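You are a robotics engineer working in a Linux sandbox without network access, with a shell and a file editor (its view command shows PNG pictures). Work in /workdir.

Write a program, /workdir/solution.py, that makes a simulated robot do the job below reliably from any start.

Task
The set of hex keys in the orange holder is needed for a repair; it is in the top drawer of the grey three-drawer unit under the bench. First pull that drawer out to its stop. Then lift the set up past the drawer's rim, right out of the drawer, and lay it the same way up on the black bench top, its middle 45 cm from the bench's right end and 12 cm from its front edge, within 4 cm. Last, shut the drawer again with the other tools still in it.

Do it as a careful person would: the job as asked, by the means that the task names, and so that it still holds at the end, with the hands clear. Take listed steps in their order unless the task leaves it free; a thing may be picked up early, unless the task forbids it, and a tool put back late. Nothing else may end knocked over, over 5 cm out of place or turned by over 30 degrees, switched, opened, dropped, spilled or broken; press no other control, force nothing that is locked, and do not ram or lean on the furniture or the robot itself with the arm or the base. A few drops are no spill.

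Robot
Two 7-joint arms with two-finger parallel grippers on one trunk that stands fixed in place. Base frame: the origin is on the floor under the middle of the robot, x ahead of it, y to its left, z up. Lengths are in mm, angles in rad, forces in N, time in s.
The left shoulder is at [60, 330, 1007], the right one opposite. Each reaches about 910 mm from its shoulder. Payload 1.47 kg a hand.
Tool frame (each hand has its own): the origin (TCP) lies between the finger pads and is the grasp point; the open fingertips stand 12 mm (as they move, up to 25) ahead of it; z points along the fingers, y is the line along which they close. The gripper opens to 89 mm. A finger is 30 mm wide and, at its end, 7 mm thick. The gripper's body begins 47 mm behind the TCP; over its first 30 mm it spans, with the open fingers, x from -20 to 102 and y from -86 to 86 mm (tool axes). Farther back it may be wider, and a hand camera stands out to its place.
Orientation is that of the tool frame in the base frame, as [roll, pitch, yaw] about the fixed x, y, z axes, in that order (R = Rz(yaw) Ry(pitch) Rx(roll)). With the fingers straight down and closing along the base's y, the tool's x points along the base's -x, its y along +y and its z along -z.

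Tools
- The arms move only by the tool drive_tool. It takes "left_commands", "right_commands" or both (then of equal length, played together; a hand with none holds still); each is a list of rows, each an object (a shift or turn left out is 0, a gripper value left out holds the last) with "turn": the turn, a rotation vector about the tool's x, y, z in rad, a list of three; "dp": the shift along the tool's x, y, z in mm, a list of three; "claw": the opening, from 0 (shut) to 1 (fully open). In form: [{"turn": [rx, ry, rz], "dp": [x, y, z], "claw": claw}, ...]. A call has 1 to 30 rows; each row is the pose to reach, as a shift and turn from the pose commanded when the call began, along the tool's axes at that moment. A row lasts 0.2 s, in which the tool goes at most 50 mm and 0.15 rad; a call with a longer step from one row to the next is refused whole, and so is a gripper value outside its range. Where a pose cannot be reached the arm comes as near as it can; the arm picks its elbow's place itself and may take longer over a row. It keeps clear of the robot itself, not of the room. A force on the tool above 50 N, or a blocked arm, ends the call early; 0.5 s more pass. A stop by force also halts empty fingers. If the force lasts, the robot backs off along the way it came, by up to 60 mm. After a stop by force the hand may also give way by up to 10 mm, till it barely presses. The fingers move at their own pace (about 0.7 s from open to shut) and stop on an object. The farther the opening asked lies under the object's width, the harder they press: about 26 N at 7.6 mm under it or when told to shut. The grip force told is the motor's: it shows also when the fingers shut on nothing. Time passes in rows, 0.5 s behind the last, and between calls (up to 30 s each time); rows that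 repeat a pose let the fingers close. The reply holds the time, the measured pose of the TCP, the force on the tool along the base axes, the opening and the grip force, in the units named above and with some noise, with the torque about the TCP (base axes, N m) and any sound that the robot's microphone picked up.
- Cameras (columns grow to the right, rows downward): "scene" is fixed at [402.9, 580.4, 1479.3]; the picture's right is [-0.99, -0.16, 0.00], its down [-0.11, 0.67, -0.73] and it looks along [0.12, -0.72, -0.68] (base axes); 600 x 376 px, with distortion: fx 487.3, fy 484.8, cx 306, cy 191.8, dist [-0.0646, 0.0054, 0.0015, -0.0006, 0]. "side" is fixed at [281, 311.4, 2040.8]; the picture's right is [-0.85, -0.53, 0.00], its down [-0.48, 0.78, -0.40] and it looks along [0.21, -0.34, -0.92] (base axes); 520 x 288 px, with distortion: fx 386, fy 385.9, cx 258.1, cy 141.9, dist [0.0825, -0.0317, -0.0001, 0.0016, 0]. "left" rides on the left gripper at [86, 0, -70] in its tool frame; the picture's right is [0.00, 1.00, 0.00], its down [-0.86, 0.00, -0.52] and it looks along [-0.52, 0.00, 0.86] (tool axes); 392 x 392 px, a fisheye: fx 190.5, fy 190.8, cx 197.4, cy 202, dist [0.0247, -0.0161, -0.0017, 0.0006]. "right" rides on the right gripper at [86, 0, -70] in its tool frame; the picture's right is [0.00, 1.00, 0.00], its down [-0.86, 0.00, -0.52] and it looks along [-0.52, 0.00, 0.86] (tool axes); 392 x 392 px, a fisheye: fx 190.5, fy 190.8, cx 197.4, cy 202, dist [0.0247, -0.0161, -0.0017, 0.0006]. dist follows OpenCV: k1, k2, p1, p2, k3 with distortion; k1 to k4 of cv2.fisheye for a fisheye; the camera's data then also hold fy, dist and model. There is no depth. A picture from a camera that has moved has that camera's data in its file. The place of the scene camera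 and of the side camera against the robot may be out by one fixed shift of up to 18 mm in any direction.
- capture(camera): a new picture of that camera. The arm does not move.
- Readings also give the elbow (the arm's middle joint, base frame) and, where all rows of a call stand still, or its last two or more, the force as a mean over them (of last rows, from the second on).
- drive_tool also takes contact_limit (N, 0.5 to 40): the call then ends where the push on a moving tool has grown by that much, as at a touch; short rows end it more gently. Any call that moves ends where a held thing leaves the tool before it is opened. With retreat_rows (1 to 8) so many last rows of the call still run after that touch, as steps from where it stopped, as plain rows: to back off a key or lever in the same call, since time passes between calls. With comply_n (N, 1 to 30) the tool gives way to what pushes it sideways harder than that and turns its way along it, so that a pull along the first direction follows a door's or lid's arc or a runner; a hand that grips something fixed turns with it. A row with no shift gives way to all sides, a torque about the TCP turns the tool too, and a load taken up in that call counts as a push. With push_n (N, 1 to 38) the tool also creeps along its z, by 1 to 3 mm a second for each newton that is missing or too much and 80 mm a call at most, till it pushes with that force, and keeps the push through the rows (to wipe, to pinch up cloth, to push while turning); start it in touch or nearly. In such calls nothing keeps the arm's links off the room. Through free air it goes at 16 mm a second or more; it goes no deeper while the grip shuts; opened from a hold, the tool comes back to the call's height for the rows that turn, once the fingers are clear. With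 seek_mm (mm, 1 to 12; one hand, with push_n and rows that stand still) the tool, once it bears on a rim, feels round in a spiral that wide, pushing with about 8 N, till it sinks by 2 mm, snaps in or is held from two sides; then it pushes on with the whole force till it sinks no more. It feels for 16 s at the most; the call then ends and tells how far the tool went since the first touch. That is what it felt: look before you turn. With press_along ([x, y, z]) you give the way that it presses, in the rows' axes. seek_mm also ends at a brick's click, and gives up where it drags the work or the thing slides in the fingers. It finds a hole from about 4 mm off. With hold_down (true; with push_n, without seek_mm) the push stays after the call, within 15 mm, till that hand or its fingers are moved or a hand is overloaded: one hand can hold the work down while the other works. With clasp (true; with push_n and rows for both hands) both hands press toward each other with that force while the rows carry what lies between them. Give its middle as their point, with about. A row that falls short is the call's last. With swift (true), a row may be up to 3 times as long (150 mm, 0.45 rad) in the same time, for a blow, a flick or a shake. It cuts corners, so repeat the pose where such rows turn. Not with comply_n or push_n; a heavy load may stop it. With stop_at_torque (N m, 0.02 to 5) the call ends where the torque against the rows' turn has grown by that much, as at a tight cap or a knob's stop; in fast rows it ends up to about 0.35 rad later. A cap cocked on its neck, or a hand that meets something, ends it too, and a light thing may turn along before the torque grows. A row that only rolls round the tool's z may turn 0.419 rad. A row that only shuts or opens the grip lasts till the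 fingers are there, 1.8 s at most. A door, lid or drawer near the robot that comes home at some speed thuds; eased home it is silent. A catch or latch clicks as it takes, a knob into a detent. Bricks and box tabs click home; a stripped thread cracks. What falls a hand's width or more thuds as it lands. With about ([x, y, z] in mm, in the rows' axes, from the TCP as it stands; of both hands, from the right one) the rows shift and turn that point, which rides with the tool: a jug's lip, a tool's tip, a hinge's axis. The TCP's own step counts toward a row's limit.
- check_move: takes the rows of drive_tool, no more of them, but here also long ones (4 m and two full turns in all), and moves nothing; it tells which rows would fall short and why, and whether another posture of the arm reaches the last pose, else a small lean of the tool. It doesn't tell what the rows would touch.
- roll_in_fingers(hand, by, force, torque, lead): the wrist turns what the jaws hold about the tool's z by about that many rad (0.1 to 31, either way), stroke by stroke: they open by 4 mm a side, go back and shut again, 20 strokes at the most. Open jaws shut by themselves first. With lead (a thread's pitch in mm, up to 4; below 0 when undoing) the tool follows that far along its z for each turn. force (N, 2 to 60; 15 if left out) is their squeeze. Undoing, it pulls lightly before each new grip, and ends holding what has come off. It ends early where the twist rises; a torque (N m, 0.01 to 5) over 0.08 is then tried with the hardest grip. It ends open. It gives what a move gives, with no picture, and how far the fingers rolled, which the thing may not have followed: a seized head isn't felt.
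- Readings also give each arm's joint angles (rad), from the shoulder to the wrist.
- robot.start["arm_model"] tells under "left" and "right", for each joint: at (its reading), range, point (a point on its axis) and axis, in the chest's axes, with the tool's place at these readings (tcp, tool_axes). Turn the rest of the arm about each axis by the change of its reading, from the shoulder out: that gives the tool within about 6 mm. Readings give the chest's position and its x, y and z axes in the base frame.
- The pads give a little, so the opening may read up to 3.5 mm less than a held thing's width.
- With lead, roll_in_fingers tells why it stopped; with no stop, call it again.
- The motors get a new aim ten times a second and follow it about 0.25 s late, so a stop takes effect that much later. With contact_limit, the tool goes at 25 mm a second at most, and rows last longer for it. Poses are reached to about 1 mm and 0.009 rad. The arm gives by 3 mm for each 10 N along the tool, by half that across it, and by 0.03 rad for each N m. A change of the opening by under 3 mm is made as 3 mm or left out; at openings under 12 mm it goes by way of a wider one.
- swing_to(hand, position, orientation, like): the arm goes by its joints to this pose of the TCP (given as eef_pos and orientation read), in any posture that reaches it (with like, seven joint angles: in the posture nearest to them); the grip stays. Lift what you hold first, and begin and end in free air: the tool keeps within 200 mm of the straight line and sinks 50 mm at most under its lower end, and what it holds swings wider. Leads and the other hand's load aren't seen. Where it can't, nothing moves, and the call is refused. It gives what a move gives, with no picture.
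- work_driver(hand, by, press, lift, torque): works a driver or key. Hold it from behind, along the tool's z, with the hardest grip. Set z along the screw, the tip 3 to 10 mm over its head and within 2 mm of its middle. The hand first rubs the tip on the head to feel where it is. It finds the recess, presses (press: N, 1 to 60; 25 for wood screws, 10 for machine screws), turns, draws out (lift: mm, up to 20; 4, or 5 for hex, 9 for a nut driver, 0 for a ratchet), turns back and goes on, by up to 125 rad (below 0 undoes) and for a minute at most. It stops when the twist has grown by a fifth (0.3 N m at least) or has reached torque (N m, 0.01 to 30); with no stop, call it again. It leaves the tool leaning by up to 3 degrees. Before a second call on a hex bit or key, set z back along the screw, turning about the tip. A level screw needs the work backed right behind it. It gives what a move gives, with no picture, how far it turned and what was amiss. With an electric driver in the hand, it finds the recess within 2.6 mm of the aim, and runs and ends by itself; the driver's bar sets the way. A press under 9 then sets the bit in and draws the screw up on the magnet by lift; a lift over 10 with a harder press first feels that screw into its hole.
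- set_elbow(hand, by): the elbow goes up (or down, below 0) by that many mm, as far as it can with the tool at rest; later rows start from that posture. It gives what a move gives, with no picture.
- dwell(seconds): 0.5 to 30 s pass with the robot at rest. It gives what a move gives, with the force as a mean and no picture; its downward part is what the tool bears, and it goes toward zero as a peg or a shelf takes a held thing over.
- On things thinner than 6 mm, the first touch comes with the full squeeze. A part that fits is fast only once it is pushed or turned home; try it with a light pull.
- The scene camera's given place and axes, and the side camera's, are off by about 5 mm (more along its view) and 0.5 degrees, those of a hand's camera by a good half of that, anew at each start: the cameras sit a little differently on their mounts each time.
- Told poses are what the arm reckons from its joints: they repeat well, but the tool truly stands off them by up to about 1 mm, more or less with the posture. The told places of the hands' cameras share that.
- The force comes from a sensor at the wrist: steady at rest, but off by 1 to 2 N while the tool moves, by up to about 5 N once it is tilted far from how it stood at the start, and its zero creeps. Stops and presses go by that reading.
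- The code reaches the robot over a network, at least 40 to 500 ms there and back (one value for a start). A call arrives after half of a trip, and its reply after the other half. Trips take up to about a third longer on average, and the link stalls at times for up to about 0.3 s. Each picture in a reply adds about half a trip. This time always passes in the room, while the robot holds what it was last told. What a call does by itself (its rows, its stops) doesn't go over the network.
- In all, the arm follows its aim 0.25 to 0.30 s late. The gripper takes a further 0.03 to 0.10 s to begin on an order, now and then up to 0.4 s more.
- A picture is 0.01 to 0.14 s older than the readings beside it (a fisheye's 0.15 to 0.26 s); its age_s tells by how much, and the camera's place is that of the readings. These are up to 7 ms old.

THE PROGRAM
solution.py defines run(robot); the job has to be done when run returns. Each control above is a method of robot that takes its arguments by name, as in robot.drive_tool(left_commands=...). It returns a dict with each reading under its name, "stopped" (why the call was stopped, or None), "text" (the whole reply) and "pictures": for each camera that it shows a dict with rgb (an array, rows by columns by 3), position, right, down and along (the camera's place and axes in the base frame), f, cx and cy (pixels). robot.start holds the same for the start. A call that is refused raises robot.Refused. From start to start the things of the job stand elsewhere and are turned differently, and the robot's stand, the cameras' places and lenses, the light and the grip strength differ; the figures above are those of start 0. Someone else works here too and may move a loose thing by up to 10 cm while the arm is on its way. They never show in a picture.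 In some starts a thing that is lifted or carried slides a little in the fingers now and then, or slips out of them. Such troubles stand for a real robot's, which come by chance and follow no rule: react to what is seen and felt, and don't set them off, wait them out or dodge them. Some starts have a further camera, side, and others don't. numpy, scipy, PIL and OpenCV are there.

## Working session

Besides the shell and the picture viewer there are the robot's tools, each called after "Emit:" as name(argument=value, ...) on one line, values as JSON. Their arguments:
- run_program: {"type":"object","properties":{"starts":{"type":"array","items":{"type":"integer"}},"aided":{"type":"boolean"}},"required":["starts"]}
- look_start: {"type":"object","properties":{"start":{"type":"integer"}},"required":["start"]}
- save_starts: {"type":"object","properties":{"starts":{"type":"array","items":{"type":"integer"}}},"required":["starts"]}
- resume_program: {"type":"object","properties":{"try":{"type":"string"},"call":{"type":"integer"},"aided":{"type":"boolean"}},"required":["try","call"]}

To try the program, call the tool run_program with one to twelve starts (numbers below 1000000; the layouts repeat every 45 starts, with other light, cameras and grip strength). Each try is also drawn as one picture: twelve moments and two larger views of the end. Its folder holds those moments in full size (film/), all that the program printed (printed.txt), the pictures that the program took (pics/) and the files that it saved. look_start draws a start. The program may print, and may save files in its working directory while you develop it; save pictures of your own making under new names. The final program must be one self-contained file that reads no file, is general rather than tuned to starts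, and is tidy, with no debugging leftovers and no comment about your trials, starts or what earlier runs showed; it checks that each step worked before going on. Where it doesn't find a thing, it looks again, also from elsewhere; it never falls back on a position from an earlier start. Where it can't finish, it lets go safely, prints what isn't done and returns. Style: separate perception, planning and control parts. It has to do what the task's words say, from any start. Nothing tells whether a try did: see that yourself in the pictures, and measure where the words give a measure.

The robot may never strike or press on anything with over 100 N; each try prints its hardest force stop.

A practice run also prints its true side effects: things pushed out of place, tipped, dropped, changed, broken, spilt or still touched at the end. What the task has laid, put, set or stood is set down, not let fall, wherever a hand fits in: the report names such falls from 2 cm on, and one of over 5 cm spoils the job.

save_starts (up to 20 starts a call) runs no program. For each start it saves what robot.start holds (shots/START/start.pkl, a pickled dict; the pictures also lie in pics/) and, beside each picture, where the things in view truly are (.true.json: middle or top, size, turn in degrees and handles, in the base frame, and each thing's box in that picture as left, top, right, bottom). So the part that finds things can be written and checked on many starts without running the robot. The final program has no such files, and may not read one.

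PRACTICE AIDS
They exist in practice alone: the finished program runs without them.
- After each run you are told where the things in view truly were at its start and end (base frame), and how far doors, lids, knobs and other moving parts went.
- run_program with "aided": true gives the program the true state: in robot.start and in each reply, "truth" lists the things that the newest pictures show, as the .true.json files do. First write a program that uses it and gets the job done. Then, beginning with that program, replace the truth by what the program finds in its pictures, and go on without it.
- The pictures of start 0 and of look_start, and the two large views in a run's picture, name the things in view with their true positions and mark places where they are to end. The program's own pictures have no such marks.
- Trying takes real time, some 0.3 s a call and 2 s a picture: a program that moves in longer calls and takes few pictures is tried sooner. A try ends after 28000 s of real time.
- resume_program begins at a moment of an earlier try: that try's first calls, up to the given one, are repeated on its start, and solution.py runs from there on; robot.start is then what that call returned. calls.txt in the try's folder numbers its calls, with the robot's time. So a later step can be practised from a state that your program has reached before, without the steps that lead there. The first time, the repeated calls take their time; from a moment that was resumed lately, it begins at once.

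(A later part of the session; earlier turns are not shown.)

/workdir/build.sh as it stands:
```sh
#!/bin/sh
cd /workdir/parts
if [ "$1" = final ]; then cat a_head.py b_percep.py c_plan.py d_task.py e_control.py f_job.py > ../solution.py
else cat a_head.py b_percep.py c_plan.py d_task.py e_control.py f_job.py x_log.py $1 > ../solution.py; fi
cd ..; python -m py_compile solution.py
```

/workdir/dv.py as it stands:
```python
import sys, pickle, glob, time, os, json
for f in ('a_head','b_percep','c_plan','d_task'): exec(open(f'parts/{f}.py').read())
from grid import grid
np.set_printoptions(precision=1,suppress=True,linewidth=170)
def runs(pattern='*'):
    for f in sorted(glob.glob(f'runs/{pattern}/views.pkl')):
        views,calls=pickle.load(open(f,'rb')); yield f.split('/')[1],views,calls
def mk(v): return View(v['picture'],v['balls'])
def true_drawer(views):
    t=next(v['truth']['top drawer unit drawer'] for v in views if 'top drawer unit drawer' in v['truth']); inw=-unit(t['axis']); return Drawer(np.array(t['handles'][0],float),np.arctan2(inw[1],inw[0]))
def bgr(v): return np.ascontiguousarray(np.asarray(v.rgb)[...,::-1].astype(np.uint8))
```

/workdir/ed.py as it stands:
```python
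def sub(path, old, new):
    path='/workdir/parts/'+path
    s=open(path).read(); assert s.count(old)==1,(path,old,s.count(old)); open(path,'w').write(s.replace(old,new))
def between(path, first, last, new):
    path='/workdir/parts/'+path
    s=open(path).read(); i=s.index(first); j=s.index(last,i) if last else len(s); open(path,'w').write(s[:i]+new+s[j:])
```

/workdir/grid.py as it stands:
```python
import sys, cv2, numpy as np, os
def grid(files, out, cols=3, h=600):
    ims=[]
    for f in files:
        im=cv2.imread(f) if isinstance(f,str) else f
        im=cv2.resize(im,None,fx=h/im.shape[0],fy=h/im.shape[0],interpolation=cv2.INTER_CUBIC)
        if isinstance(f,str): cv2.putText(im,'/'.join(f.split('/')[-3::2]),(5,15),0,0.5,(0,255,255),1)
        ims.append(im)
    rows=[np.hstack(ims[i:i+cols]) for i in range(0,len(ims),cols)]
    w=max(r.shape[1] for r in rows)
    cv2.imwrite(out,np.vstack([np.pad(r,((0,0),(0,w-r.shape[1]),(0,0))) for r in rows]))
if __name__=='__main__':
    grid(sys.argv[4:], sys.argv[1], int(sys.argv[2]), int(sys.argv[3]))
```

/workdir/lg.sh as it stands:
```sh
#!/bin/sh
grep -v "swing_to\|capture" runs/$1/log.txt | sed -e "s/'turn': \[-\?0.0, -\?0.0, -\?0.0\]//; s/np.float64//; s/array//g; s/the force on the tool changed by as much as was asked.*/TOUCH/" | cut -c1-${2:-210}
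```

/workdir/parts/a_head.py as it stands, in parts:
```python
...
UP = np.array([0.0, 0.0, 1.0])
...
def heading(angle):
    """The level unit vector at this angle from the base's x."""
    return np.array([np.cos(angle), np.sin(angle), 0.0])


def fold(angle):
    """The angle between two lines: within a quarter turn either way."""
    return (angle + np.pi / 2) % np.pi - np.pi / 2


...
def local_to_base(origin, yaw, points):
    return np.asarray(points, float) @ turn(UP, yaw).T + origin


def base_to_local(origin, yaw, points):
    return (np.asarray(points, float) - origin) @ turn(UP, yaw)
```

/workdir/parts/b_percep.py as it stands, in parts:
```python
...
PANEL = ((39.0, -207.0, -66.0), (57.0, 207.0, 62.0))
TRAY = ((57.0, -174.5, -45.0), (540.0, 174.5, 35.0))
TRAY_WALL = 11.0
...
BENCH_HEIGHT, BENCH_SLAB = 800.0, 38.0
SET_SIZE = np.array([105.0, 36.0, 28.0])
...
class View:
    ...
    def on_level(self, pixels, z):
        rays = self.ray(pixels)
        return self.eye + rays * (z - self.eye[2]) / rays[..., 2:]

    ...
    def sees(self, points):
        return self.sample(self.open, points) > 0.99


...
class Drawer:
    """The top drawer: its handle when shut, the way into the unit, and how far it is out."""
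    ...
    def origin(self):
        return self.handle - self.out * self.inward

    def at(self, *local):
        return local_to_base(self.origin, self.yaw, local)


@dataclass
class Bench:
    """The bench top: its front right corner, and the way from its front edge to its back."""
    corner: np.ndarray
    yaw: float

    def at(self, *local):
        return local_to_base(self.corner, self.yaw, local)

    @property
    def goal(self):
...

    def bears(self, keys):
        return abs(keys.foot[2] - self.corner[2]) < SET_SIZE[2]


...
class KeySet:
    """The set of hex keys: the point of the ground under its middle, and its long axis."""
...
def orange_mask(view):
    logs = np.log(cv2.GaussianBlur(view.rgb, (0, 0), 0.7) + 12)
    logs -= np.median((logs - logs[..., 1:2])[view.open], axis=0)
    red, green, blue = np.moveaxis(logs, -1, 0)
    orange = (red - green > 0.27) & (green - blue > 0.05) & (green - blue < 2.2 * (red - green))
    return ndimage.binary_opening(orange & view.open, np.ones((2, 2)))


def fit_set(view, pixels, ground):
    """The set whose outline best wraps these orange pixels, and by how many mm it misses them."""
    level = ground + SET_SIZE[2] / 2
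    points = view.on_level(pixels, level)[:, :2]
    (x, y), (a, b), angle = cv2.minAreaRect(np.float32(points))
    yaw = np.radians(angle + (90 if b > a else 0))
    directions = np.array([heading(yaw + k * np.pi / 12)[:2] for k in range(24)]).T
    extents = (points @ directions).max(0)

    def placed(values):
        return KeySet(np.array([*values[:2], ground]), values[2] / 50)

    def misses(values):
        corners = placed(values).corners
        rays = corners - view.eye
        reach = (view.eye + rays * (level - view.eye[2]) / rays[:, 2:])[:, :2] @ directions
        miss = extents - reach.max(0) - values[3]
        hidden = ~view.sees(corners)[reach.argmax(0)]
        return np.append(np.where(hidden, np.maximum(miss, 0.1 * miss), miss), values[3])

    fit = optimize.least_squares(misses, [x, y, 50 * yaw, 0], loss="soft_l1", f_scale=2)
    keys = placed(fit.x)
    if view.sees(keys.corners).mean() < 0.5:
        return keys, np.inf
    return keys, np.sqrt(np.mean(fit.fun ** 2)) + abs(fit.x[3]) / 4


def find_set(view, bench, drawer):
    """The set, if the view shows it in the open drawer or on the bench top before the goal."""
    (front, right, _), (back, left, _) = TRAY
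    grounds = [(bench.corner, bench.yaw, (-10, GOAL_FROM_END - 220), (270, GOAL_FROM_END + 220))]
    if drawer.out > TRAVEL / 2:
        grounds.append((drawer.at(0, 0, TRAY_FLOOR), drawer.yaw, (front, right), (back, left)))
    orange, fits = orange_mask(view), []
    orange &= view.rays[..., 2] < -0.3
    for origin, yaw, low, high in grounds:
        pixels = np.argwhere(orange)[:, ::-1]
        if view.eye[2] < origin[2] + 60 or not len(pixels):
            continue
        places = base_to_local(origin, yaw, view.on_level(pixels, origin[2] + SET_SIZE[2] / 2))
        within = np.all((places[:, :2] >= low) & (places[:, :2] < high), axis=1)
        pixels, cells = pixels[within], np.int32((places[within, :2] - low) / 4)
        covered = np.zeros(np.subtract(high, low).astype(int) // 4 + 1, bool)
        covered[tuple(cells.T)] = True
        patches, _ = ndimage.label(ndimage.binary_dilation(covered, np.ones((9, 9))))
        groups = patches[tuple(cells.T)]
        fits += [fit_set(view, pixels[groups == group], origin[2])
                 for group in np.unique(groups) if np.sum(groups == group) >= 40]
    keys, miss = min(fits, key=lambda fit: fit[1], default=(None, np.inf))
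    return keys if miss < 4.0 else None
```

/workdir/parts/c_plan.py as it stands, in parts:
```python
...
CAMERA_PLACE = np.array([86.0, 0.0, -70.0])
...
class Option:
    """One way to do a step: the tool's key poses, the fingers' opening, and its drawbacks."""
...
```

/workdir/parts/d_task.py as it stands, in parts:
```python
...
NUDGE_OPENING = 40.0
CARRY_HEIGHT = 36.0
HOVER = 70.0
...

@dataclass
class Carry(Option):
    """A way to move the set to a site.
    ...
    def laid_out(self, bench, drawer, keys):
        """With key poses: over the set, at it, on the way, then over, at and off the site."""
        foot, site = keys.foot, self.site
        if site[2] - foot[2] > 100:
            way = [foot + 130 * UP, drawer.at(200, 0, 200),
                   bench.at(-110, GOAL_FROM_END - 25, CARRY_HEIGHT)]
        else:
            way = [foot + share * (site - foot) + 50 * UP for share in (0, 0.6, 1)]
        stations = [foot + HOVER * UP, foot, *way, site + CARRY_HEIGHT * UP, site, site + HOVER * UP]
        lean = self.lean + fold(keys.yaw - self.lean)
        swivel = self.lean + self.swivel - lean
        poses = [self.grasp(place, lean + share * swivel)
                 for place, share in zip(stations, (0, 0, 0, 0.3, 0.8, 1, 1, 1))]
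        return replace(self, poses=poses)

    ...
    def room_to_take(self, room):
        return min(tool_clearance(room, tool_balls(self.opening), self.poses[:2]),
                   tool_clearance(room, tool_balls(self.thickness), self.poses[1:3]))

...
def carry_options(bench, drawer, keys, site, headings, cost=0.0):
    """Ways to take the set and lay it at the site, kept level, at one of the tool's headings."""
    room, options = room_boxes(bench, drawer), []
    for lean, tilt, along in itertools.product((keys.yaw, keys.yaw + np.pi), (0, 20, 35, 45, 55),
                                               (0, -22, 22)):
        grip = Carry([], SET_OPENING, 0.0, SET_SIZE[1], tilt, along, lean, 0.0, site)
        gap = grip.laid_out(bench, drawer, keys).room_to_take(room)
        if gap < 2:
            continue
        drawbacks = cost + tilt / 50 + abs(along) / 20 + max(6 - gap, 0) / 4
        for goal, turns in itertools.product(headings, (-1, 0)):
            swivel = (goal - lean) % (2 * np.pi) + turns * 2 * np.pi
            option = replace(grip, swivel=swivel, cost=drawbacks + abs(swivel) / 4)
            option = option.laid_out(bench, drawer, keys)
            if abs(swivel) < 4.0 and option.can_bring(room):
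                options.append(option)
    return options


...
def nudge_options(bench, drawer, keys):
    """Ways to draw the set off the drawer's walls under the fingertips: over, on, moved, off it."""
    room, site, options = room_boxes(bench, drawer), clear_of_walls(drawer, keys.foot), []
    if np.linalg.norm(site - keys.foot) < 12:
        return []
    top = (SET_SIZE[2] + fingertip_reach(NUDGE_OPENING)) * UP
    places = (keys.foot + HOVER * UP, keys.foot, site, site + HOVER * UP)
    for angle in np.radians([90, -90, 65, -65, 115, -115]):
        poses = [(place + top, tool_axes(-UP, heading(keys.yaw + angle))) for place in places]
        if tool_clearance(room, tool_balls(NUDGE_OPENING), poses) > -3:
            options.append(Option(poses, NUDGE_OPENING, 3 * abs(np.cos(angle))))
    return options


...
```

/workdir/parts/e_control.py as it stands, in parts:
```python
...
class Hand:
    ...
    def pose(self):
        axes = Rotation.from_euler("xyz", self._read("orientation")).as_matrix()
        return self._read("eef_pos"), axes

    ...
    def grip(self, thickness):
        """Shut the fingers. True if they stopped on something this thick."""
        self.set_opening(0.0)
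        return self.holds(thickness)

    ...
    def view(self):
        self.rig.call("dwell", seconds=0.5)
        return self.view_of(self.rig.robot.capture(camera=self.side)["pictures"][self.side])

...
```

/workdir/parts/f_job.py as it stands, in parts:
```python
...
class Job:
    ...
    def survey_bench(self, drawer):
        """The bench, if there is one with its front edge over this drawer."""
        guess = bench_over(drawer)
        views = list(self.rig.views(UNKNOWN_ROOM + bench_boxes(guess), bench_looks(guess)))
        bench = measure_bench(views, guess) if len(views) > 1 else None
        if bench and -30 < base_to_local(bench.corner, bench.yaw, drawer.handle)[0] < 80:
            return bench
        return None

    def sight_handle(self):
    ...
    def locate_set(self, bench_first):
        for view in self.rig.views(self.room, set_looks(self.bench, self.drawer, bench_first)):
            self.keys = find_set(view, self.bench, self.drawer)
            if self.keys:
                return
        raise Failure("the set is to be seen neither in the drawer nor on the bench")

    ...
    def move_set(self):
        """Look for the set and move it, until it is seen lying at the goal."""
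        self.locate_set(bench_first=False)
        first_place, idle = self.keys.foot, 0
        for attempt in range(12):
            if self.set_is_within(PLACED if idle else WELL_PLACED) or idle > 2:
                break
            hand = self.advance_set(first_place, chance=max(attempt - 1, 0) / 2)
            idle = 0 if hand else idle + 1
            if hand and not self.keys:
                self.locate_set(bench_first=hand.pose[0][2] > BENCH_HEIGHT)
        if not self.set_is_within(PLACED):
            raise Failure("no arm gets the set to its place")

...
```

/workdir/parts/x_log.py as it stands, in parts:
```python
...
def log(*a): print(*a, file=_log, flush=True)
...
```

```bash
cd /workdir; ./lg.sh 012_start14 200 | sed -n '/== locate_set/,/== bring_set/p' | grep -v "claw\|check_move" | head -40; cat > t19.py <<'E'
from dv import *
name=sys.argv[1]; ims=[]
for name,views,calls in runs(name):
    for i in map(int,sys.argv[2:]):
        V=mk(views[i]); im=bgr(V); im[~V.open]//=3; m=orange_mask(V); im2=im.copy(); im2[m]=(255,0,255); ims.append(np.vstack([im,im2]))
cv2.imwrite('tmp/v.png',np.hstack(ims))
E
```

```text
== locate_set out 454.6
  >> find_set [6] KeySet(foot=([337.8,  23.9, 536. ]), yaw=(1.7095343264177794)) {'centre': [340.0, 25.0, 551.0], 'yaw': -83.0, 'tilt': 0}
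== regrips out 454.6
== nudge_set out 454.6
  >> find_set [7] None {'centre': [340.0, 25.0, 551.0], 'yaw': -83.0, 'tilt': 0}
== locate_set out 454.6
  >> find_set [8] KeySet(foot=([337.5,  24.4, 536. ]), yaw=(1.7164999721677905)) {'centre': [340.0, 25.0, 551.0], 'yaw': -83.0, 'tilt': 0}
== regrips out 454.6
== nudge_set out 454.6
  >> find_set [9] None {'centre': [340.0, 25.0, 551.0], 'yaw': -83.0, 'tilt': 0}
== locate_set out 454.6
  >> find_set [10] KeySet(foot=([337.5,  23.7, 536. ]), yaw=(1.7069668500343556)) {'centre': [340.0, 25.0, 551.0], 'yaw': -83.0, 'tilt': 0}
== regrips out 454.6
== nudge_set out 454.6
  >> find_set [11] None {'centre': [340.0, 25.0, 551.0], 'yaw': -83.0, 'tilt': 0}
== locate_set out 454.6
  >> find_set [12] KeySet(foot=([337.3,  23.9, 536. ]), yaw=(1.7084437198776117)) {'centre': [340.0, 25.0, 551.0], 'yaw': -83.0, 'tilt': 0}
== regrips out 454.6
== nudge_set out 454.6
  >> find_set [13] KeySet(foot=([338.3,  25.4, 536. ]), yaw=(1.708547806048056)) {'centre': [340.0, 25.0, 551.0], 'yaw': -83.0, 'tilt': 0}
87 130.5 drive_tool right 3 {'dp': [1.08, -1.35, 56.0], } 4 p [338.6, 25.4, 601.8] F [0.0, -0.3, 0.3] T [0.05, -0.01, 0.0] o 39.7 0.0  
88 133.3 drive_tool right 22 {'dp': [-0.33, -0.02, 33.9], } 4 p [338.2, 25.3, 589.0] F [0.6, -0.1, 0.6] T [0.0, 0.05, 0.01] o 39.7 0.5 stopped in row 11 (right hand): TOUCH
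89 140.1 drive_tool right 30 {'dp': [57.18, 9.23, 0.11], }  p [396.4, 24.6, 588.8] F [-0.8, -0.7, 6.1] T [-0.04, 0.02, -0.02] o 40.0 0.0  
90 141.4 drive_tool right 3 {'dp': [-0.0, -0.03, -70.0], }  p [396.2, 23.6, 656.2] F [0.2, 0.1, 0.3] T [-0.02, 0.03, -0.01] o 39.7 0.1  
  >> find_set [14] KeySet(foot=([398.,  25., 536.]), yaw=(1.6934084695596683)) {'centre': [398.0, 24.0, 551.0], 'yaw': -83.0, 'tilt': 0}
== take_set tilt 35 along 0 swivel -47 cost 1.9 site [790.9  50.8 797.6] out 454.6
  >> find_set [15] KeySet(foot=([398.2,  22.5, 536. ]), yaw=(1.6881579312770851)) {'centre': [398.0, 24.0, 551.0], 'yaw': -83.0, 'tilt': 0}
100 155.7 drive_tool right 1 {'dp': [-2.27, -0.1, -1.83], }  p [399.3, 14.4, 640.2] F [0.2, 0.3, 0.0] T [-0.04, 0.02, 0.01] o 53.6 0.1  
101 159.2 drive_tool right 3 {'dp': [-39.28, -0.54, 57.59], 'turn': [0.0, 0.0, 0.01]} 5 p [398.6, 15.7, 571.1] F [-0.1, 0.2, 0.3] T [-0.05, -0.01, -0.01] o 53.6 0.1  
  >> find_set [16] KeySet(foot=([398.2,  22.5, 536. ]), yaw=(1.6849221571727426)) {'centre': [398.0, 24.0, 551.0], 'yaw': -83.0, 'tilt': 0}
== bring_set tilt 35 along 0 swivel -47 cost 1.9 site [790.9  50.8 797.6] out 454.6
== locate_set out 0.8
  >> find_set [20] KeySet(foot=([795.1,  52.7, 797.6]), yaw=(0.8806938126411891)) {'centre': [793.0, 52.0, 814.0], 'yaw': -130.0, 'tilt': 0}
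```

```bash
cd /workdir; OMP_NUM_THREADS=1 python t19.py 012_start14 7 9 13
```

```text
(no output)
```

View /workdir/tmp/v.png

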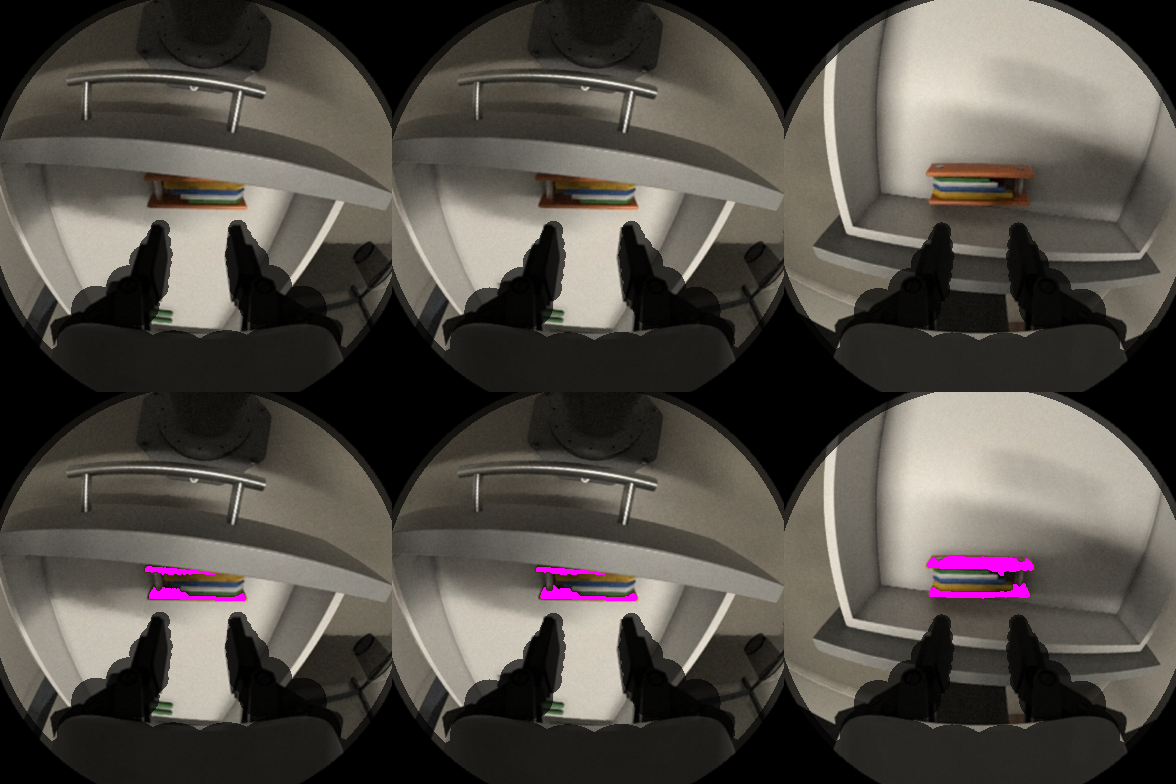

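```bash
cd /workdir; python - <<'E'
from ed import *
b='b_percep.py'
sub(b,'''        return local_to_base(self.origin, self.yaw, local)
''','''        return local_to_base(self.origin, self.yaw, local)

    def shows(self, eye, points):
        """Whether the drawer's front and walls leave the sight from the eye to the points free."""
        eye, points = (base_to_local(self.origin, self.yaw, p) for p in (eye, points))
        _, (panel_back, _, panel_top) = PANEL
        (front, _, _), (_, side, rim) = TRAY
        at_rim, at_top = (
            points + (eye - points) * np.clip((z - points[:, 2:]) / (eye - points)[:, 2:], 0, 1)
            for z in (rim, panel_top))
        inside = (at_rim[:, 0] > front + TRAY_WALL) & (np.abs(at_rim[:, 1]) < side - TRAY_WALL)
        return inside & (at_top[:, 0] > panel_back) | (points[:, 2] > panel_top)
''')
between(b,"def fit_set(","def find_set(",'''def fit_set(view, drawer, pixels, ground):
    """The set whose outline best wraps these orange pixels, and by how many mm it misses them."""
    level = ground + SET_SIZE[2] / 2
    points = view.on_level(pixels, level)[:, :2]
    (x, y), (a, b), angle = cv2.minAreaRect(np.float32(points))
    yaw = np.radians(angle + (90 if b > a else 0))
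    directions = np.array([heading(yaw + k * np.pi / 12)[:2] for k in range(24)]).T
    extents = (points @ directions).max(0)

    def placed(values):
        return KeySet(np.array([*values[:2], ground]), values[2] / 50)

    def in_sight(corners):
        return view.sees(corners) & drawer.shows(view.eye, corners)

    def misses(values):
        corners = placed(values).corners
        rays = corners - view.eye
        reach = (view.eye + rays * (level - view.eye[2]) / rays[:, 2:])[:, :2] @ directions
        miss = extents - reach.max(0) - values[3]
        hidden = ~in_sight(corners)[reach.argmax(0)]
        return np.append(np.where(hidden, np.maximum(miss, 0.1 * miss), miss), values[3])

    fit = optimize.least_squares(misses, [x, y, 50 * yaw, 0], loss="soft_l1", f_scale=2)
    keys = placed(fit.x)
    if in_sight(keys.corners).mean() < 0.5:
        return keys, np.inf
    return keys, np.sqrt(np.mean(fit.fun ** 2)) + abs(fit.x[3]) / 4


''')
sub(b,"fits += [fit_set(view, pixels[groups == group], origin[2])","fits += [fit_set(view, drawer, pixels[groups == group], origin[2])")
d='d_task.py'
sub(d,'''@dataclass
class Carry(Option):''','''def hidden_share(drawer, keys, poses):
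    """The most that the drawer's walls hide of the set from the camera at these tool poses."""
    return max(1 - drawer.shows(place + axes @ CAMERA_PLACE, keys.corners).mean()
               for place, axes in poses)


@dataclass
class Carry(Option):''')
sub(d,'''        stations = [foot + HOVER * UP, foot, *way, site + CARRY_HEIGHT * UP, site, site + HOVER * UP]
''','''        stations = [foot + HOVER * UP, foot, *way]
        stations += [site + height * UP for height in (CARRY_HEIGHT, 0, HOVER)]
''')
sub(d,'''        gap = grip.laid_out(bench, drawer, keys).room_to_take(room)
        if gap < 2:
            continue
        drawbacks = cost + tilt / 50 + abs(along) / 20 + max(6 - gap, 0) / 4
''','''        grip = grip.laid_out(bench, drawer, keys)
        gap, hidden = grip.room_to_take(room), hidden_share(drawer, keys, grip.poses[:2])
        if gap < 2 or hidden > 0.3:
            continue
        drawbacks = cost + tilt / 50 + abs(along) / 20 + max(6 - gap, 0) / 4 + 4 * hidden
''')
sub(d,'''            options.append(Option(poses, NUDGE_OPENING, 3 * abs(np.cos(angle))))
''','''            cost = 3 * abs(np.cos(angle)) + 20 * hidden_share(drawer, keys, poses[:1])
            options.append(Option(poses, NUDGE_OPENING, cost))
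''')
E
./build.sh; awk 'length>100{print FILENAME": "FNR}' parts/[a-f]_*.py
cat > t20.py <<'E'
from dv import *
for name,views,calls in runs(sys.argv[1] if len(sys.argv)>1 else '0[0-9][0-9]_*'):
    out=[]
    for c in calls:
        if c[0]!='find_set' or not c[2] or not isinstance(c[2][0],dict): continue
        v=views[c[1][0]]; V=mk(v); b=Bench(**{k:c[2][0][k] for k in ('corner','yaw')}); d=Drawer(**c[2][1]); k=find_set(V,b,d); t=v['truth'].get('hex key set')
        out.append('-' if k is None else '?' if t is None else f"{np.linalg.norm(k.foot[:2]-t['centre'][:2]):.0f}/{abs(np.degrees(fold(k.yaw-np.radians(t['yaw'])))):.0f}")
    if out: print(name,*out)
E
OMP_NUM_THREADS=1 python t20.py; ./lg.sh 010_start6 200 | sed -n '/== bring_set/,/== take_set/p' | head -12
```

```text
009_start15 1/1 2/1 2/0 3/0 3/1
009_start23 1/0 2/1 5/0 4/1 3/0
009_start30 4/0 1/0 1/0 1/1 3/0
009_start7 3/1 3/1 3/1 2/0 2/0
010_start10 1/1 3/1 3/0 3/0 2/1
010_start11 3/1 3/0 4/1 5/0 3/0
010_start12 4/0 2/0 1/0 1/1 2/0
010_start13 1/1 2/1 2/1 0/0 2/0
010_start14 3/1 3/1 3/1 3/1 3/1 3/1 3/1 3/1 3/1 3/1 3/1
010_start16 5/1 4/0 4/0 3/1 3/0
010_start17 3/1 4/1 4/0 4/1 3/0
010_start18 5/1 1/1 3/1 4/1 6/1
010_start19 4/1 4/0 4/1 3/0 2/0
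010_start6 3/0 2/1 2/0 - - 2/1 2/0 2/0 1/0 3/0
011_start14 3/1 1/1 1/0 1/0
012_start14 2/1 2/0 3/1 2/0 3/1 2/1 3/1 2/1 1/0 2/0 2/0 0/0 2/0
== bring_set tilt 35 along 0 slant 0 swivel -134 cost 1.3 site [841.2 -48.5 798.5] out 454.6
62 113.2 drive_tool right 6 {'dp': [74.59, 0.05, -106.04], }  p [481.8, -49.9, 701.1] F [-0.1, -0.5, -1.8] T [0.05, -0.04, -0.04] o 36.0 28.0  
63 115.6 drive_tool right 8 {'dp': [55.71, -73.83, -86.9], 'turn': [-0.4, 0.0, 0.57]}  p [491.2, -122.4, 805.0] F [-0.3, -0.2, 0.5] T [0.0, -0.07, -0.03] o 0.0 22.7 stopped in row 8 (right hand): the 
64 117.0 drive_tool right 1 {'claw': 0.61}  p [491.4, -122.5, 805.0] F [-0.3, -0.2, 0.3] T [0.01, -0.06, -0.03] o 54.1 0.1  
65 118.3 drive_tool right 3 {'dp': [40.1, 0.26, -57.37], }  p [491.6, -122.8, 875.9] F [-0.2, -0.4, 0.6] T [0.03, -0.08, -0.03] o 54.1 0.1  
  >> find_set [9] None {'centre': [486.0, -116.0, 551.0], 'yaw': -36.0, 'tilt': 0}
== locate_set out 454.6
70 124.4 drive_tool right 1 {'claw': 1.0}  p [776.3, -80.8, 933.1] F [-0.2, 0.2, 0.0] T [-0.03, -0.02, -0.03] o 88.7 0.1  
  >> find_set [10] None {'centre': [486.0, -116.0, 551.0], 'yaw': -36.0, 'tilt': 0}
  >> find_set [11] KeySet(foot=([ 485.7, -114. ,  536.9]), yaw=(2.526208299036243)) {'centre': [486.0, -116.0, 551.0], 'yaw': -36.0, 'tilt': 0}
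77 137.1 drive_tool right 1 {'claw': 0.61}  p [516.2, -155.2, 735.1] F [-0.2, 0.0, 0.3] T [-0.03, -0.03, -0.01] o 54.1 0.1  
79 check_move right every row is in reach
```

```bash
cd /workdir; python - <<'E'
from ed import *
sub('f_job.py','''                self.locate_set(bench_first=hand.pose[0][2] > BENCH_HEIGHT)
''','''                self.locate_set(bench_first=self.bench.inward_of_edge(hand.pose[0]) > 0)
''')
sub('f_job.py','''        if bench and -30 < base_to_local(bench.corner, bench.yaw, drawer.handle)[0] < 80:
            return bench
        return None
''','''        return bench if bench and -30 < bench.inward_of_edge(drawer.handle) < 80 else None
''')
sub('b_percep.py','''    def bears(self, keys):''','''    def inward_of_edge(self, point):
        return (point - self.corner) @ heading(self.yaw)

    def bears(self, keys):''')
E
./build.sh
cat > res.py <<'E'
import sys,glob,pickle,re,numpy as np
for d in sorted(glob.glob(f'runs/{sys.argv[1]}_*')):
    L=open(d+'/log.txt').read(); 
    F=[np.linalg.norm(eval(m)) for m in re.findall(r' F (\[[^\]]*\])',L)]
    dev=[float(x) for x in re.findall(r'dev ([\d.]+)',L)]
    stops=[l[:200] for l in L.split('\n') if ('stopped' in l and 'changed by as much' not in l) or 'REFUSED' in l or 'fall short' in l]
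    first=re.search(r">> find_set.*(\{.*\})",L)
    print(d[5:],'Fmax %.0f dev %.2f'%(max(F),max(dev)),'none',L.count('] None'),re.findall(r'== bring_set (tilt.*cost [\d.]+)',L),first and first.group(1))
    for s in stops: print('     ',s[:60],'...',s[-90:])
E
```

```text
(no output)
```

Emit:
run_program(starts=[20,21,22,24,25,26,27,28,29,31,51,52], aided=true)

```text
start 20: the program ran to its end; ended at 206 s after 114 calls; force stops 0; side effects: none; picture: runs/013_start20/film.png
truly, at the start (base frame, mm): top drawer unit drawer middle [981.0, -120.0, 554.0], slid to 0.0 (shut 0.0, open 455.0); right bench end top [870.0, -250.0, 800.0], turned -90.0 degrees
truly, at the end (base frame, mm): top drawer unit drawer middle [981.0, -120.0, 554.0], slid to 0.0 (shut 0.0, open 455.0); hex key set middle [840.0, -45.0, 814.0], turned -155.0 degrees; right bench end top [870.0, -250.0, 800.0], turned -90.0 degrees
truly, parts that move: top drawer unit drawer slides from 0 (shut) to 455 (open) mm: 0 at the start, 0 to 455 on the way, 0 at the end; kitchen scale tare button slides from 0 (shut) to 2 (open) mm: -0 at the start, -0 to -0 on the way, -0 at the end; charge button slides from 0 (shut) to 2 (open) mm: -0 at the start, -0 to -0 on the way, -0 at the end; middle drawer unit drawer slides from 0 (shut) to 455 (open) mm: 0 at the start, 0 to 0 on the way, 0 at the end; cooling fan rotor turns from 0 (shut) to 360 (open) degrees: -0 at the start, -0 to -0 on the way, -0 at the end; right charger contact slides from 0 (shut) to 3 (open) mm: -0 at the start, -0 to -0 on the way, -0 at the end; left charger contact slides from 0 (shut) to 3 (open) mm: -0 at the start, -0 to -0 on the way, -0 at the end
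Done: the set lies on the bench and the drawer is shut.
sb gtd gtd ls ts bs gtd gtd lad ls

start 21: the program ran to its end; ended at 196 s after 117 calls; force stops 0; side effects: none; picture: runs/013_start21/film.png
truly, at the start (base frame, mm): top drawer unit drawer middle [981.0, -70.0, 554.0], slid to 0.0 (shut 0.0, open 455.0); right bench end top [870.0, -200.0, 800.0], turned -90.0 degrees
truly, at the end (base frame, mm): top drawer unit drawer middle [981.0, -70.0, 554.0], slid to -0.0 (shut 0.0, open 455.0); hex key set middle [842.0, 3.0, 814.0], turned 25.0 degrees; right bench end top [870.0, -200.0, 800.0], turned -90.0 degrees
truly, parts that move: top drawer unit drawer slides from 0 (shut) to 455 (open) mm: 0 at the start, 0 to 455 on the way, -0 at the end; kitchen scale tare button slides from 0 (shut) to 2 (open) mm: -0 at the start, -0 to -0 on the way, -0 at the end; charge button slides from 0 (shut) to 2 (open) mm: -0 at the start, -0 to -0 on the way, -0 at the end; middle drawer unit drawer slides from 0 (shut) to 455 (open) mm: 0 at the start, 0 to 0 on the way, 0 at the end; cooling fan rotor turns from 0 (shut) to 360 (open) degrees: -0 at the start, -0 to -0 on the way, -0 at the end; battery test button slides from 0 (shut) to 2 (open) mm: -0 at the start, -0 to -0 on the way, -0 at the end; right charger contact slides from 0 (shut) to 3 (open) mm: -0 at the start, -0 to -0 on the way, -0 at the end; left charger contact slides from 0 (shut) to 3 (open) mm: -0 at the start, -0 to -0 on the way, -0 at the end
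Done: the set lies on the bench and the drawer is shut.
sb gtd gtd ls ts bs gtd gtd lad ls

start 22: the program ran to its end; ended at 226 s after 125 calls; force stops 0; side effects: none; picture: runs/013_start22/film.png
truly, at the start (base frame, mm): top drawer unit drawer middle [931.0, -70.0, 554.0], slid to 0.0 (shut 0.0, open 455.0); right bench end top [820.0, -200.0, 800.0], turned -90.0 degrees
truly, at the end (base frame, mm): top drawer unit drawer middle [931.0, -70.0, 554.0], slid to 0.0 (shut 0.0, open 455.0); hex key set middle [793.0, 2.0, 814.0], turned -131.0 degrees; right bench end top [820.0, -200.0, 800.0], turned -90.0 degrees
truly, parts that move: top drawer unit drawer slides from 0 (shut) to 455 (open) mm: 0 at the start, 0 to 455 on the way, 0 at the end; kitchen scale tare button slides from 0 (shut) to 2 (open) mm: -0 at the start, -0 to -0 on the way, -0 at the end; charge button slides from 0 (shut) to 2 (open) mm: -0 at the start, -0 to -0 on the way, -0 at the end; cooling fan rotor turns from 0 (shut) to 360 (open) degrees: -0 at the start, -0 to -0 on the way, -0 at the end; middle drawer unit drawer slides from 0 (shut) to 455 (open) mm: 0 at the start, 0 to 0 on the way, 0 at the end; ultrasonic start button slides from 0 (shut) to 2 (open) mm: -0 at the start, -0 to -0 on the way, -0 at the end; right charger contact slides from 0 (shut) to 3 (open) mm: -0 at the start, -0 to -0 on the way, -0 at the end; left charger contact slides from 0 (shut) to 3 (open) mm: -0 at the start, -0 to -0 on the way, -0 at the end
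Done: the set lies on the bench and the drawer is shut.
sb gtd gtd ls ts bs gtd gtd lad ls

start 24: the program ran to its end; ended at 204 s after 111 calls; force stops 0; side effects: none; picture: runs/013_start24/film.png
truly, at the start (base frame, mm): top drawer unit drawer middle [981.0, -70.0, 554.0], slid to 0.0 (shut 0.0, open 455.0); right bench end top [870.0, -200.0, 800.0], turned -90.0 degrees
truly, at the end (base frame, mm): top drawer unit drawer middle [981.0, -70.0, 554.0], slid to 0.0 (shut 0.0, open 455.0); hex key set middle [841.0, 4.0, 814.0], turned -130.0 degrees; right bench end top [870.0, -200.0, 800.0], turned -90.0 degrees
truly, parts that move: top drawer unit drawer slides from 0 (shut) to 455 (open) mm: 0 at the start, 0 to 455 on the way, 0 at the end; kitchen scale tare button slides from 0 (shut) to 2 (open) mm: -0 at the start, -0 to -0 on the way, -0 at the end; charge button slides from 0 (shut) to 2 (open) mm: -0 at the start, -0 to -0 on the way, -0 at the end; cooling fan rotor turns from 0 (shut) to 360 (open) degrees: -0 at the start, -0 to -0 on the way, -0 at the end; middle drawer unit drawer slides from 0 (shut) to 455 (open) mm: 0 at the start, 0 to 0 on the way, 0 at the end; ultrasonic start button slides from 0 (shut) to 2 (open) mm: -0 at the start, -0 to -0 on the way, -0 at the end; battery test button slides from 0 (shut) to 2 (open) mm: -0 at the start, -0 to -0 on the way, -0 at the end
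Done: the set lies on the bench and the drawer is shut.
sb gtd gtd ls ts bs gtd gtd lad ls

start 25: the program ran to its end; ended at 209 s after 125 calls; force stops 0; side effects: none; picture: runs/013_start25/film.png
truly, at the start (base frame, mm): top drawer unit drawer middle [814.0, 291.0, 554.0], slid to 0.0 (shut 0.0, open 455.0); right bench end top [827.0, 121.0, 800.0], turned -45.0 degrees
truly, at the end (base frame, mm): top drawer unit drawer middle [814.0, 291.0, 554.0], slid to -0.0 (shut 0.0, open 455.0); hex key set middle [667.0, 243.0, 814.0], turned 151.0 degrees; right bench end top [827.0, 121.0, 800.0], turned -45.0 degrees; battery test button middle [539.0, 610.0, 819.0], slid to -0.0 (shut 0.0, open 2.0); battery tester middle [565.0, 637.0, 816.0], turned -45.0 degrees
truly, parts that move: top drawer unit drawer slides from 0 (shut) to 455 (open) mm: 0 at the start, 0 to 455 on the way, -0 at the end; battery test button slides from 0 (shut) to 2 (open) mm: -0 at the start, -0 to -0 on the way, -0 at the end; cooling fan rotor turns from 0 (shut) to 360 (open) degrees: -0 at the start, -0 to -0 on the way, -0 at the end; kitchen scale tare button slides from 0 (shut) to 2 (open) mm: -0 at the start, -0 to -0 on the way, -0 at the end; middle drawer unit drawer slides from 0 (shut) to 455 (open) mm: 0 at the start, 0 to 0 on the way, 0 at the end; charge button slides from 0 (shut) to 2 (open) mm: -0 at the start, -0 to -0 on the way, -0 at the end; right charger contact slides from 0 (shut) to 3 (open) mm: -0 at the start, -0 to -0 on the way, -0 at the end; left charger contact slides from 0 (shut) to 3 (open) mm: -0 at the start, -0 to -0 on the way, -0 at the end
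Done: the set lies on the bench and the drawer is shut.
sb gtd gtd ls ts bs gtd gtd lad ls

start 26: the program ran to its end; ended at 216 s after 118 calls; force stops 0; side effects: none; picture: runs/013_start26/film.png
truly, at the start (base frame, mm): top drawer unit drawer middle [981.0, -70.0, 554.0], slid to 0.0 (shut 0.0, open 455.0); right bench end top [870.0, -200.0, 800.0], turned -90.0 degrees
truly, at the end (base frame, mm): top drawer unit drawer middle [981.0, -70.0, 554.0], slid to 0.0 (shut 0.0, open 455.0); hex key set middle [842.0, 3.0, 814.0], turned 130.0 degrees; right bench end top [870.0, -200.0, 800.0], turned -90.0 degrees
truly, parts that move: top drawer unit drawer slides from 0 (shut) to 455 (open) mm: 0 at the start, 0 to 455 on the way, 0 at the end; kitchen scale tare button slides from 0 (shut) to 2 (open) mm: -0 at the start, -0 to -0 on the way, -0 at the end; middle drawer unit drawer slides from 0 (shut) to 455 (open) mm: 0 at the start, 0 to 0 on the way, 0 at the end; charge button slides from 0 (shut) to 2 (open) mm: -0 at the start, -0 to -0 on the way, -0 at the end; cooling fan rotor turns from 0 (shut) to 360 (open) degrees: -0 at the start, -0 to -0 on the way, -0 at the end; battery test button slides from 0 (shut) to 2 (open) mm: -0 at the start, -0 to -0 on the way, -0 at the end; left charger contact slides from 0 (shut) to 3 (open) mm: -0 at the start, -0 to -0 on the way, -0 at the end
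Done: the set lies on the bench and the drawer is shut.
sb gtd gtd ls ts bs gtd gtd lad ls

start 27: the program ran to its end; ended at 206 s after 117 calls; force stops 0; side effects: none; picture: runs/013_start27/film.png
truly, at the start (base frame, mm): top drawer unit drawer middle [981.0, -120.0, 554.0], slid to 0.0 (shut 0.0, open 455.0); right bench end top [870.0, -250.0, 800.0], turned -90.0 degrees
truly, at the end (base frame, mm): top drawer unit drawer middle [981.0, -120.0, 554.0], slid to -0.0 (shut 0.0, open 455.0); hex key set middle [845.0, -48.0, 814.0], turned 25.0 degrees; right bench end top [870.0, -250.0, 800.0], turned -90.0 degrees
truly, parts that move: top drawer unit drawer slides from 0 (shut) to 455 (open) mm: 0 at the start, 0 to 455 on the way, -0 at the end; kitchen scale tare button slides from 0 (shut) to 2 (open) mm: -0 at the start, -0 to -0 on the way, -0 at the end; charge button slides from 0 (shut) to 2 (open) mm: -0 at the start, -0 to -0 on the way, -0 at the end; cooling fan rotor turns from 0 (shut) to 360 (open) degrees: -0 at the start, -0 to -0 on the way, -0 at the end; middle drawer unit drawer slides from 0 (shut) to 455 (open) mm: 0 at the start, 0 to 0 on the way, 0 at the end; ultrasonic start button slides from 0 (shut) to 2 (open) mm: -0 at the start, -0 to -0 on the way, -0 at the end; right charger contact slides from 0 (shut) to 3 (open) mm: -0 at the start, -0 to -0 on the way, -0 at the end; left charger contact slides from 0 (shut) to 3 (open) mm: -0 at the start, -0 to -0 on the way, -0 at the end
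Done: the set lies on the bench and the drawer is shut.
sb gtd gtd ls ts bs gtd gtd lad ls

start 28: the program ran to its end; ended at 226 s after 112 calls; force stops 0; side effects: none; picture: runs/013_start28/film.png
truly, at the start (base frame, mm): top drawer unit drawer middle [931.0, -70.0, 554.0], slid to 0.0 (shut 0.0, open 455.0); right bench end top [820.0, -200.0, 800.0], turned -90.0 degrees; repair ticket middle [770.0, -280.0, 800.0], turned -85.0 degrees
truly, at the end (base frame, mm): top drawer unit drawer middle [931.0, -70.0, 554.0], slid to 0.0 (shut 0.0, open 455.0); hex key set middle [792.0, 1.0, 814.0], turned -130.0 degrees; right bench end top [820.0, -200.0, 800.0], turned -90.0 degrees
truly, parts that move: top drawer unit drawer slides from 0 (shut) to 455 (open) mm: 0 at the start, 0 to 455 on the way, 0 at the end; kitchen scale tare button slides from 0 (shut) to 2 (open) mm: -0 at the start, -0 to -0 on the way, -0 at the end; charge button slides from 0 (shut) to 2 (open) mm: -0 at the start, -0 to -0 on the way, -0 at the end; middle drawer unit drawer slides from 0 (shut) to 455 (open) mm: 0 at the start, 0 to 0 on the way, 0 at the end; cooling fan rotor turns from 0 (shut) to 360 (open) degrees: -0 at the start, -0 to -0 on the way, -0 at the end; battery test button slides from 0 (shut) to 2 (open) mm: -0 at the start, -0 to -0 on the way, -0 at the end; right charger contact slides from 0 (shut) to 3 (open) mm: -0 at the start, -0 to -0 on the way, -0 at the end; left charger contact slides from 0 (shut) to 3 (open) mm: -0 at the start, -0 to -0 on the way, -0 at the end
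Done: the set lies on the bench and the drawer is shut.
sb gtd gtd ls ts bs gtd gtd lad ls

start 29: the program ran to its end; ended at 243 s after 123 calls; force stops 1, the hardest at 50 N; side effects: none; picture: runs/013_start29/film.png
truly, at the start (base frame, mm): top drawer unit drawer middle [931.0, -120.0, 554.0], slid to 0.0 (shut 0.0, open 455.0); right bench end top [820.0, -250.0, 800.0], turned -90.0 degrees
truly, at the end (base frame, mm): top drawer unit drawer middle [931.0, -120.0, 554.0], slid to 0.0 (shut 0.0, open 455.0); hex key set middle [793.0, -48.0, 814.0], turned 25.0 degrees; right bench end top [820.0, -250.0, 800.0], turned -90.0 degrees
truly, parts that move: top drawer unit drawer slides from 0 (shut) to 455 (open) mm: 0 at the start, 0 to 455 on the way, 0 at the end; kitchen scale tare button slides from 0 (shut) to 2 (open) mm: -0 at the start, -0 to -0 on the way, -0 at the end; charge button slides from 0 (shut) to 2 (open) mm: -0 at the start, -0 to -0 on the way, -0 at the end; cooling fan rotor turns from 0 (shut) to 360 (open) degrees: -0 at the start, -0 to -0 on the way, -0 at the end; middle drawer unit drawer slides from 0 (shut) to 455 (open) mm: 0 at the start, 0 to 0 on the way, 0 at the end; right charger contact slides from 0 (shut) to 3 (open) mm: -0 at the start, -0 to -0 on the way, -0 at the end; left charger contact slides from 0 (shut) to 3 (open) mm: -0 at the start, -0 to -0 on the way, -0 at the end; battery test button slides from 0 (shut) to 2 (open) mm: -0 at the start, -0 to -0 on the way, -0 at the end
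Done: the set lies on the bench and the drawer is shut.
sb gtd gtd ls ts bs gtd gtd lad ls

start 31: the program ran to its end; ended at 224 s after 115 calls; force stops 0; side effects: none; picture: runs/013_start31/film.png
truly, at the start (base frame, mm): top drawer unit drawer middle [981.0, -70.0, 554.0], slid to 0.0 (shut 0.0, open 455.0); right bench end top [870.0, -200.0, 800.0], turned -90.0 degrees
truly, at the end (base frame, mm): top drawer unit drawer middle [981.0, -70.0, 554.0], slid to -0.0 (shut 0.0, open 455.0); hex key set middle [844.0, 1.0, 814.0], turned -156.0 degrees; right bench end top [870.0, -200.0, 800.0], turned -90.0 degrees
truly, parts that move: top drawer unit drawer slides from 0 (shut) to 455 (open) mm: 0 at the start, 0 to 455 on the way, -0 at the end; kitchen scale tare button slides from 0 (shut) to 2 (open) mm: -0 at the start, -0 to -0 on the way, -0 at the end; middle drawer unit drawer slides from 0 (shut) to 455 (open) mm: 0 at the start, 0 to 0 on the way, 0 at the end; charge button slides from 0 (shut) to 2 (open) mm: -0 at the start, -0 to -0 on the way, -0 at the end; cooling fan rotor turns from 0 (shut) to 360 (open) degrees: -0 at the start, -0 to -0 on the way, -0 at the end; right charger contact slides from 0 (shut) to 3 (open) mm: -0 at the start, -0 to -0 on the way, -0 at the end; left charger contact slides from 0 (shut) to 3 (open) mm: -0 at the start, -0 to -0 on the way, -0 at the end
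Done: the set lies on the bench and the drawer is shut.
sb gtd gtd ls ts bs gtd gtd lad ls

start 51: the program ran to its end; ended at 299 s after 163 calls; force stops 0; side effects: none; picture: runs/013_start51/film.png
truly, at the start (base frame, mm): top drawer unit drawer middle [981.0, -120.0, 554.0], slid to 0.0 (shut 0.0, open 455.0); right bench end top [870.0, -250.0, 800.0], turned -90.0 degrees
truly, at the end (base frame, mm): top drawer unit drawer middle [981.0, -120.0, 554.0], slid to 0.1 (shut 0.0, open 455.0); hex key set middle [842.0, -45.0, 814.0], turned -155.0 degrees; right bench end top [870.0, -250.0, 800.0], turned -90.0 degrees
truly, parts that move: top drawer unit drawer slides from 0 (shut) to 455 (open) mm: 0 at the start, 0 to 455 on the way, 0.1 at the end; kitchen scale tare button slides from 0 (shut) to 2 (open) mm: -0 at the start, -0 to -0 on the way, -0 at the end; charge button slides from 0 (shut) to 2 (open) mm: -0 at the start, -0 to -0 on the way, -0 at the end; middle drawer unit drawer slides from 0 (shut) to 455 (open) mm: 0 at the start, 0 to 0 on the way, 0 at the end; cooling fan rotor turns from 0 (shut) to 360 (open) degrees: -0 at the start, -0 to -0 on the way, -0 at the end; right charger contact slides from 0 (shut) to 3 (open) mm: -0 at the start, -0 to -0 on the way, -0 at the end; left charger contact slides from 0 (shut) to 3 (open) mm: -0 at the start, -0 to -0 on the way, -0 at the end; battery test button slides from 0 (shut) to 2 (open) mm: -0 at the start, -0 to -0 on the way, -0 at the end
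Done: the set lies on the bench and the drawer is shut.
sb gtd gtd ls ts bs ls ts bs ls ts bs gtd gtd lad ls

start 52: the program ran to its end; ended at 202 s after 118 calls; force stops 0; side effects: none; picture: runs/013_start52/film.png
truly, at the start (base frame, mm): top drawer unit drawer middle [981.0, -70.0, 554.0], slid to 0.0 (shut 0.0, open 455.0); right bench end top [870.0, -200.0, 800.0], turned -90.0 degrees
truly, at the end (base frame, mm): top drawer unit drawer middle [981.0, -70.0, 554.0], slid to 0.0 (shut 0.0, open 455.0); hex key set middle [837.0, 0.0, 814.0], turned 50.0 degrees; right bench end top [870.0, -200.0, 800.0], turned -90.0 degrees
truly, parts that move: top drawer unit drawer slides from 0 (shut) to 455 (open) mm: 0 at the start, 0 to 455 on the way, 0 at the end; kitchen scale tare button slides from 0 (shut) to 2 (open) mm: -0 at the start, -0 to -0 on the way, -0 at the end; charge button slides from 0 (shut) to 2 (open) mm: -0 at the start, -0 to -0 on the way, -0 at the end; middle drawer unit drawer slides from 0 (shut) to 455 (open) mm: 0 at the start, 0 to 0 on the way, 0 at the end; cooling fan rotor turns from 0 (shut) to 360 (open) degrees: -0 at the start, -0 to -0 on the way, -0 at the end; battery test button slides from 0 (shut) to 2 (open) mm: -0 at the start, -0 to -0 on the way, -0 at the end
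Done: the set lies on the bench and the drawer is shut.
sb gtd gtd ls ts bs gtd gtd lad ls
```

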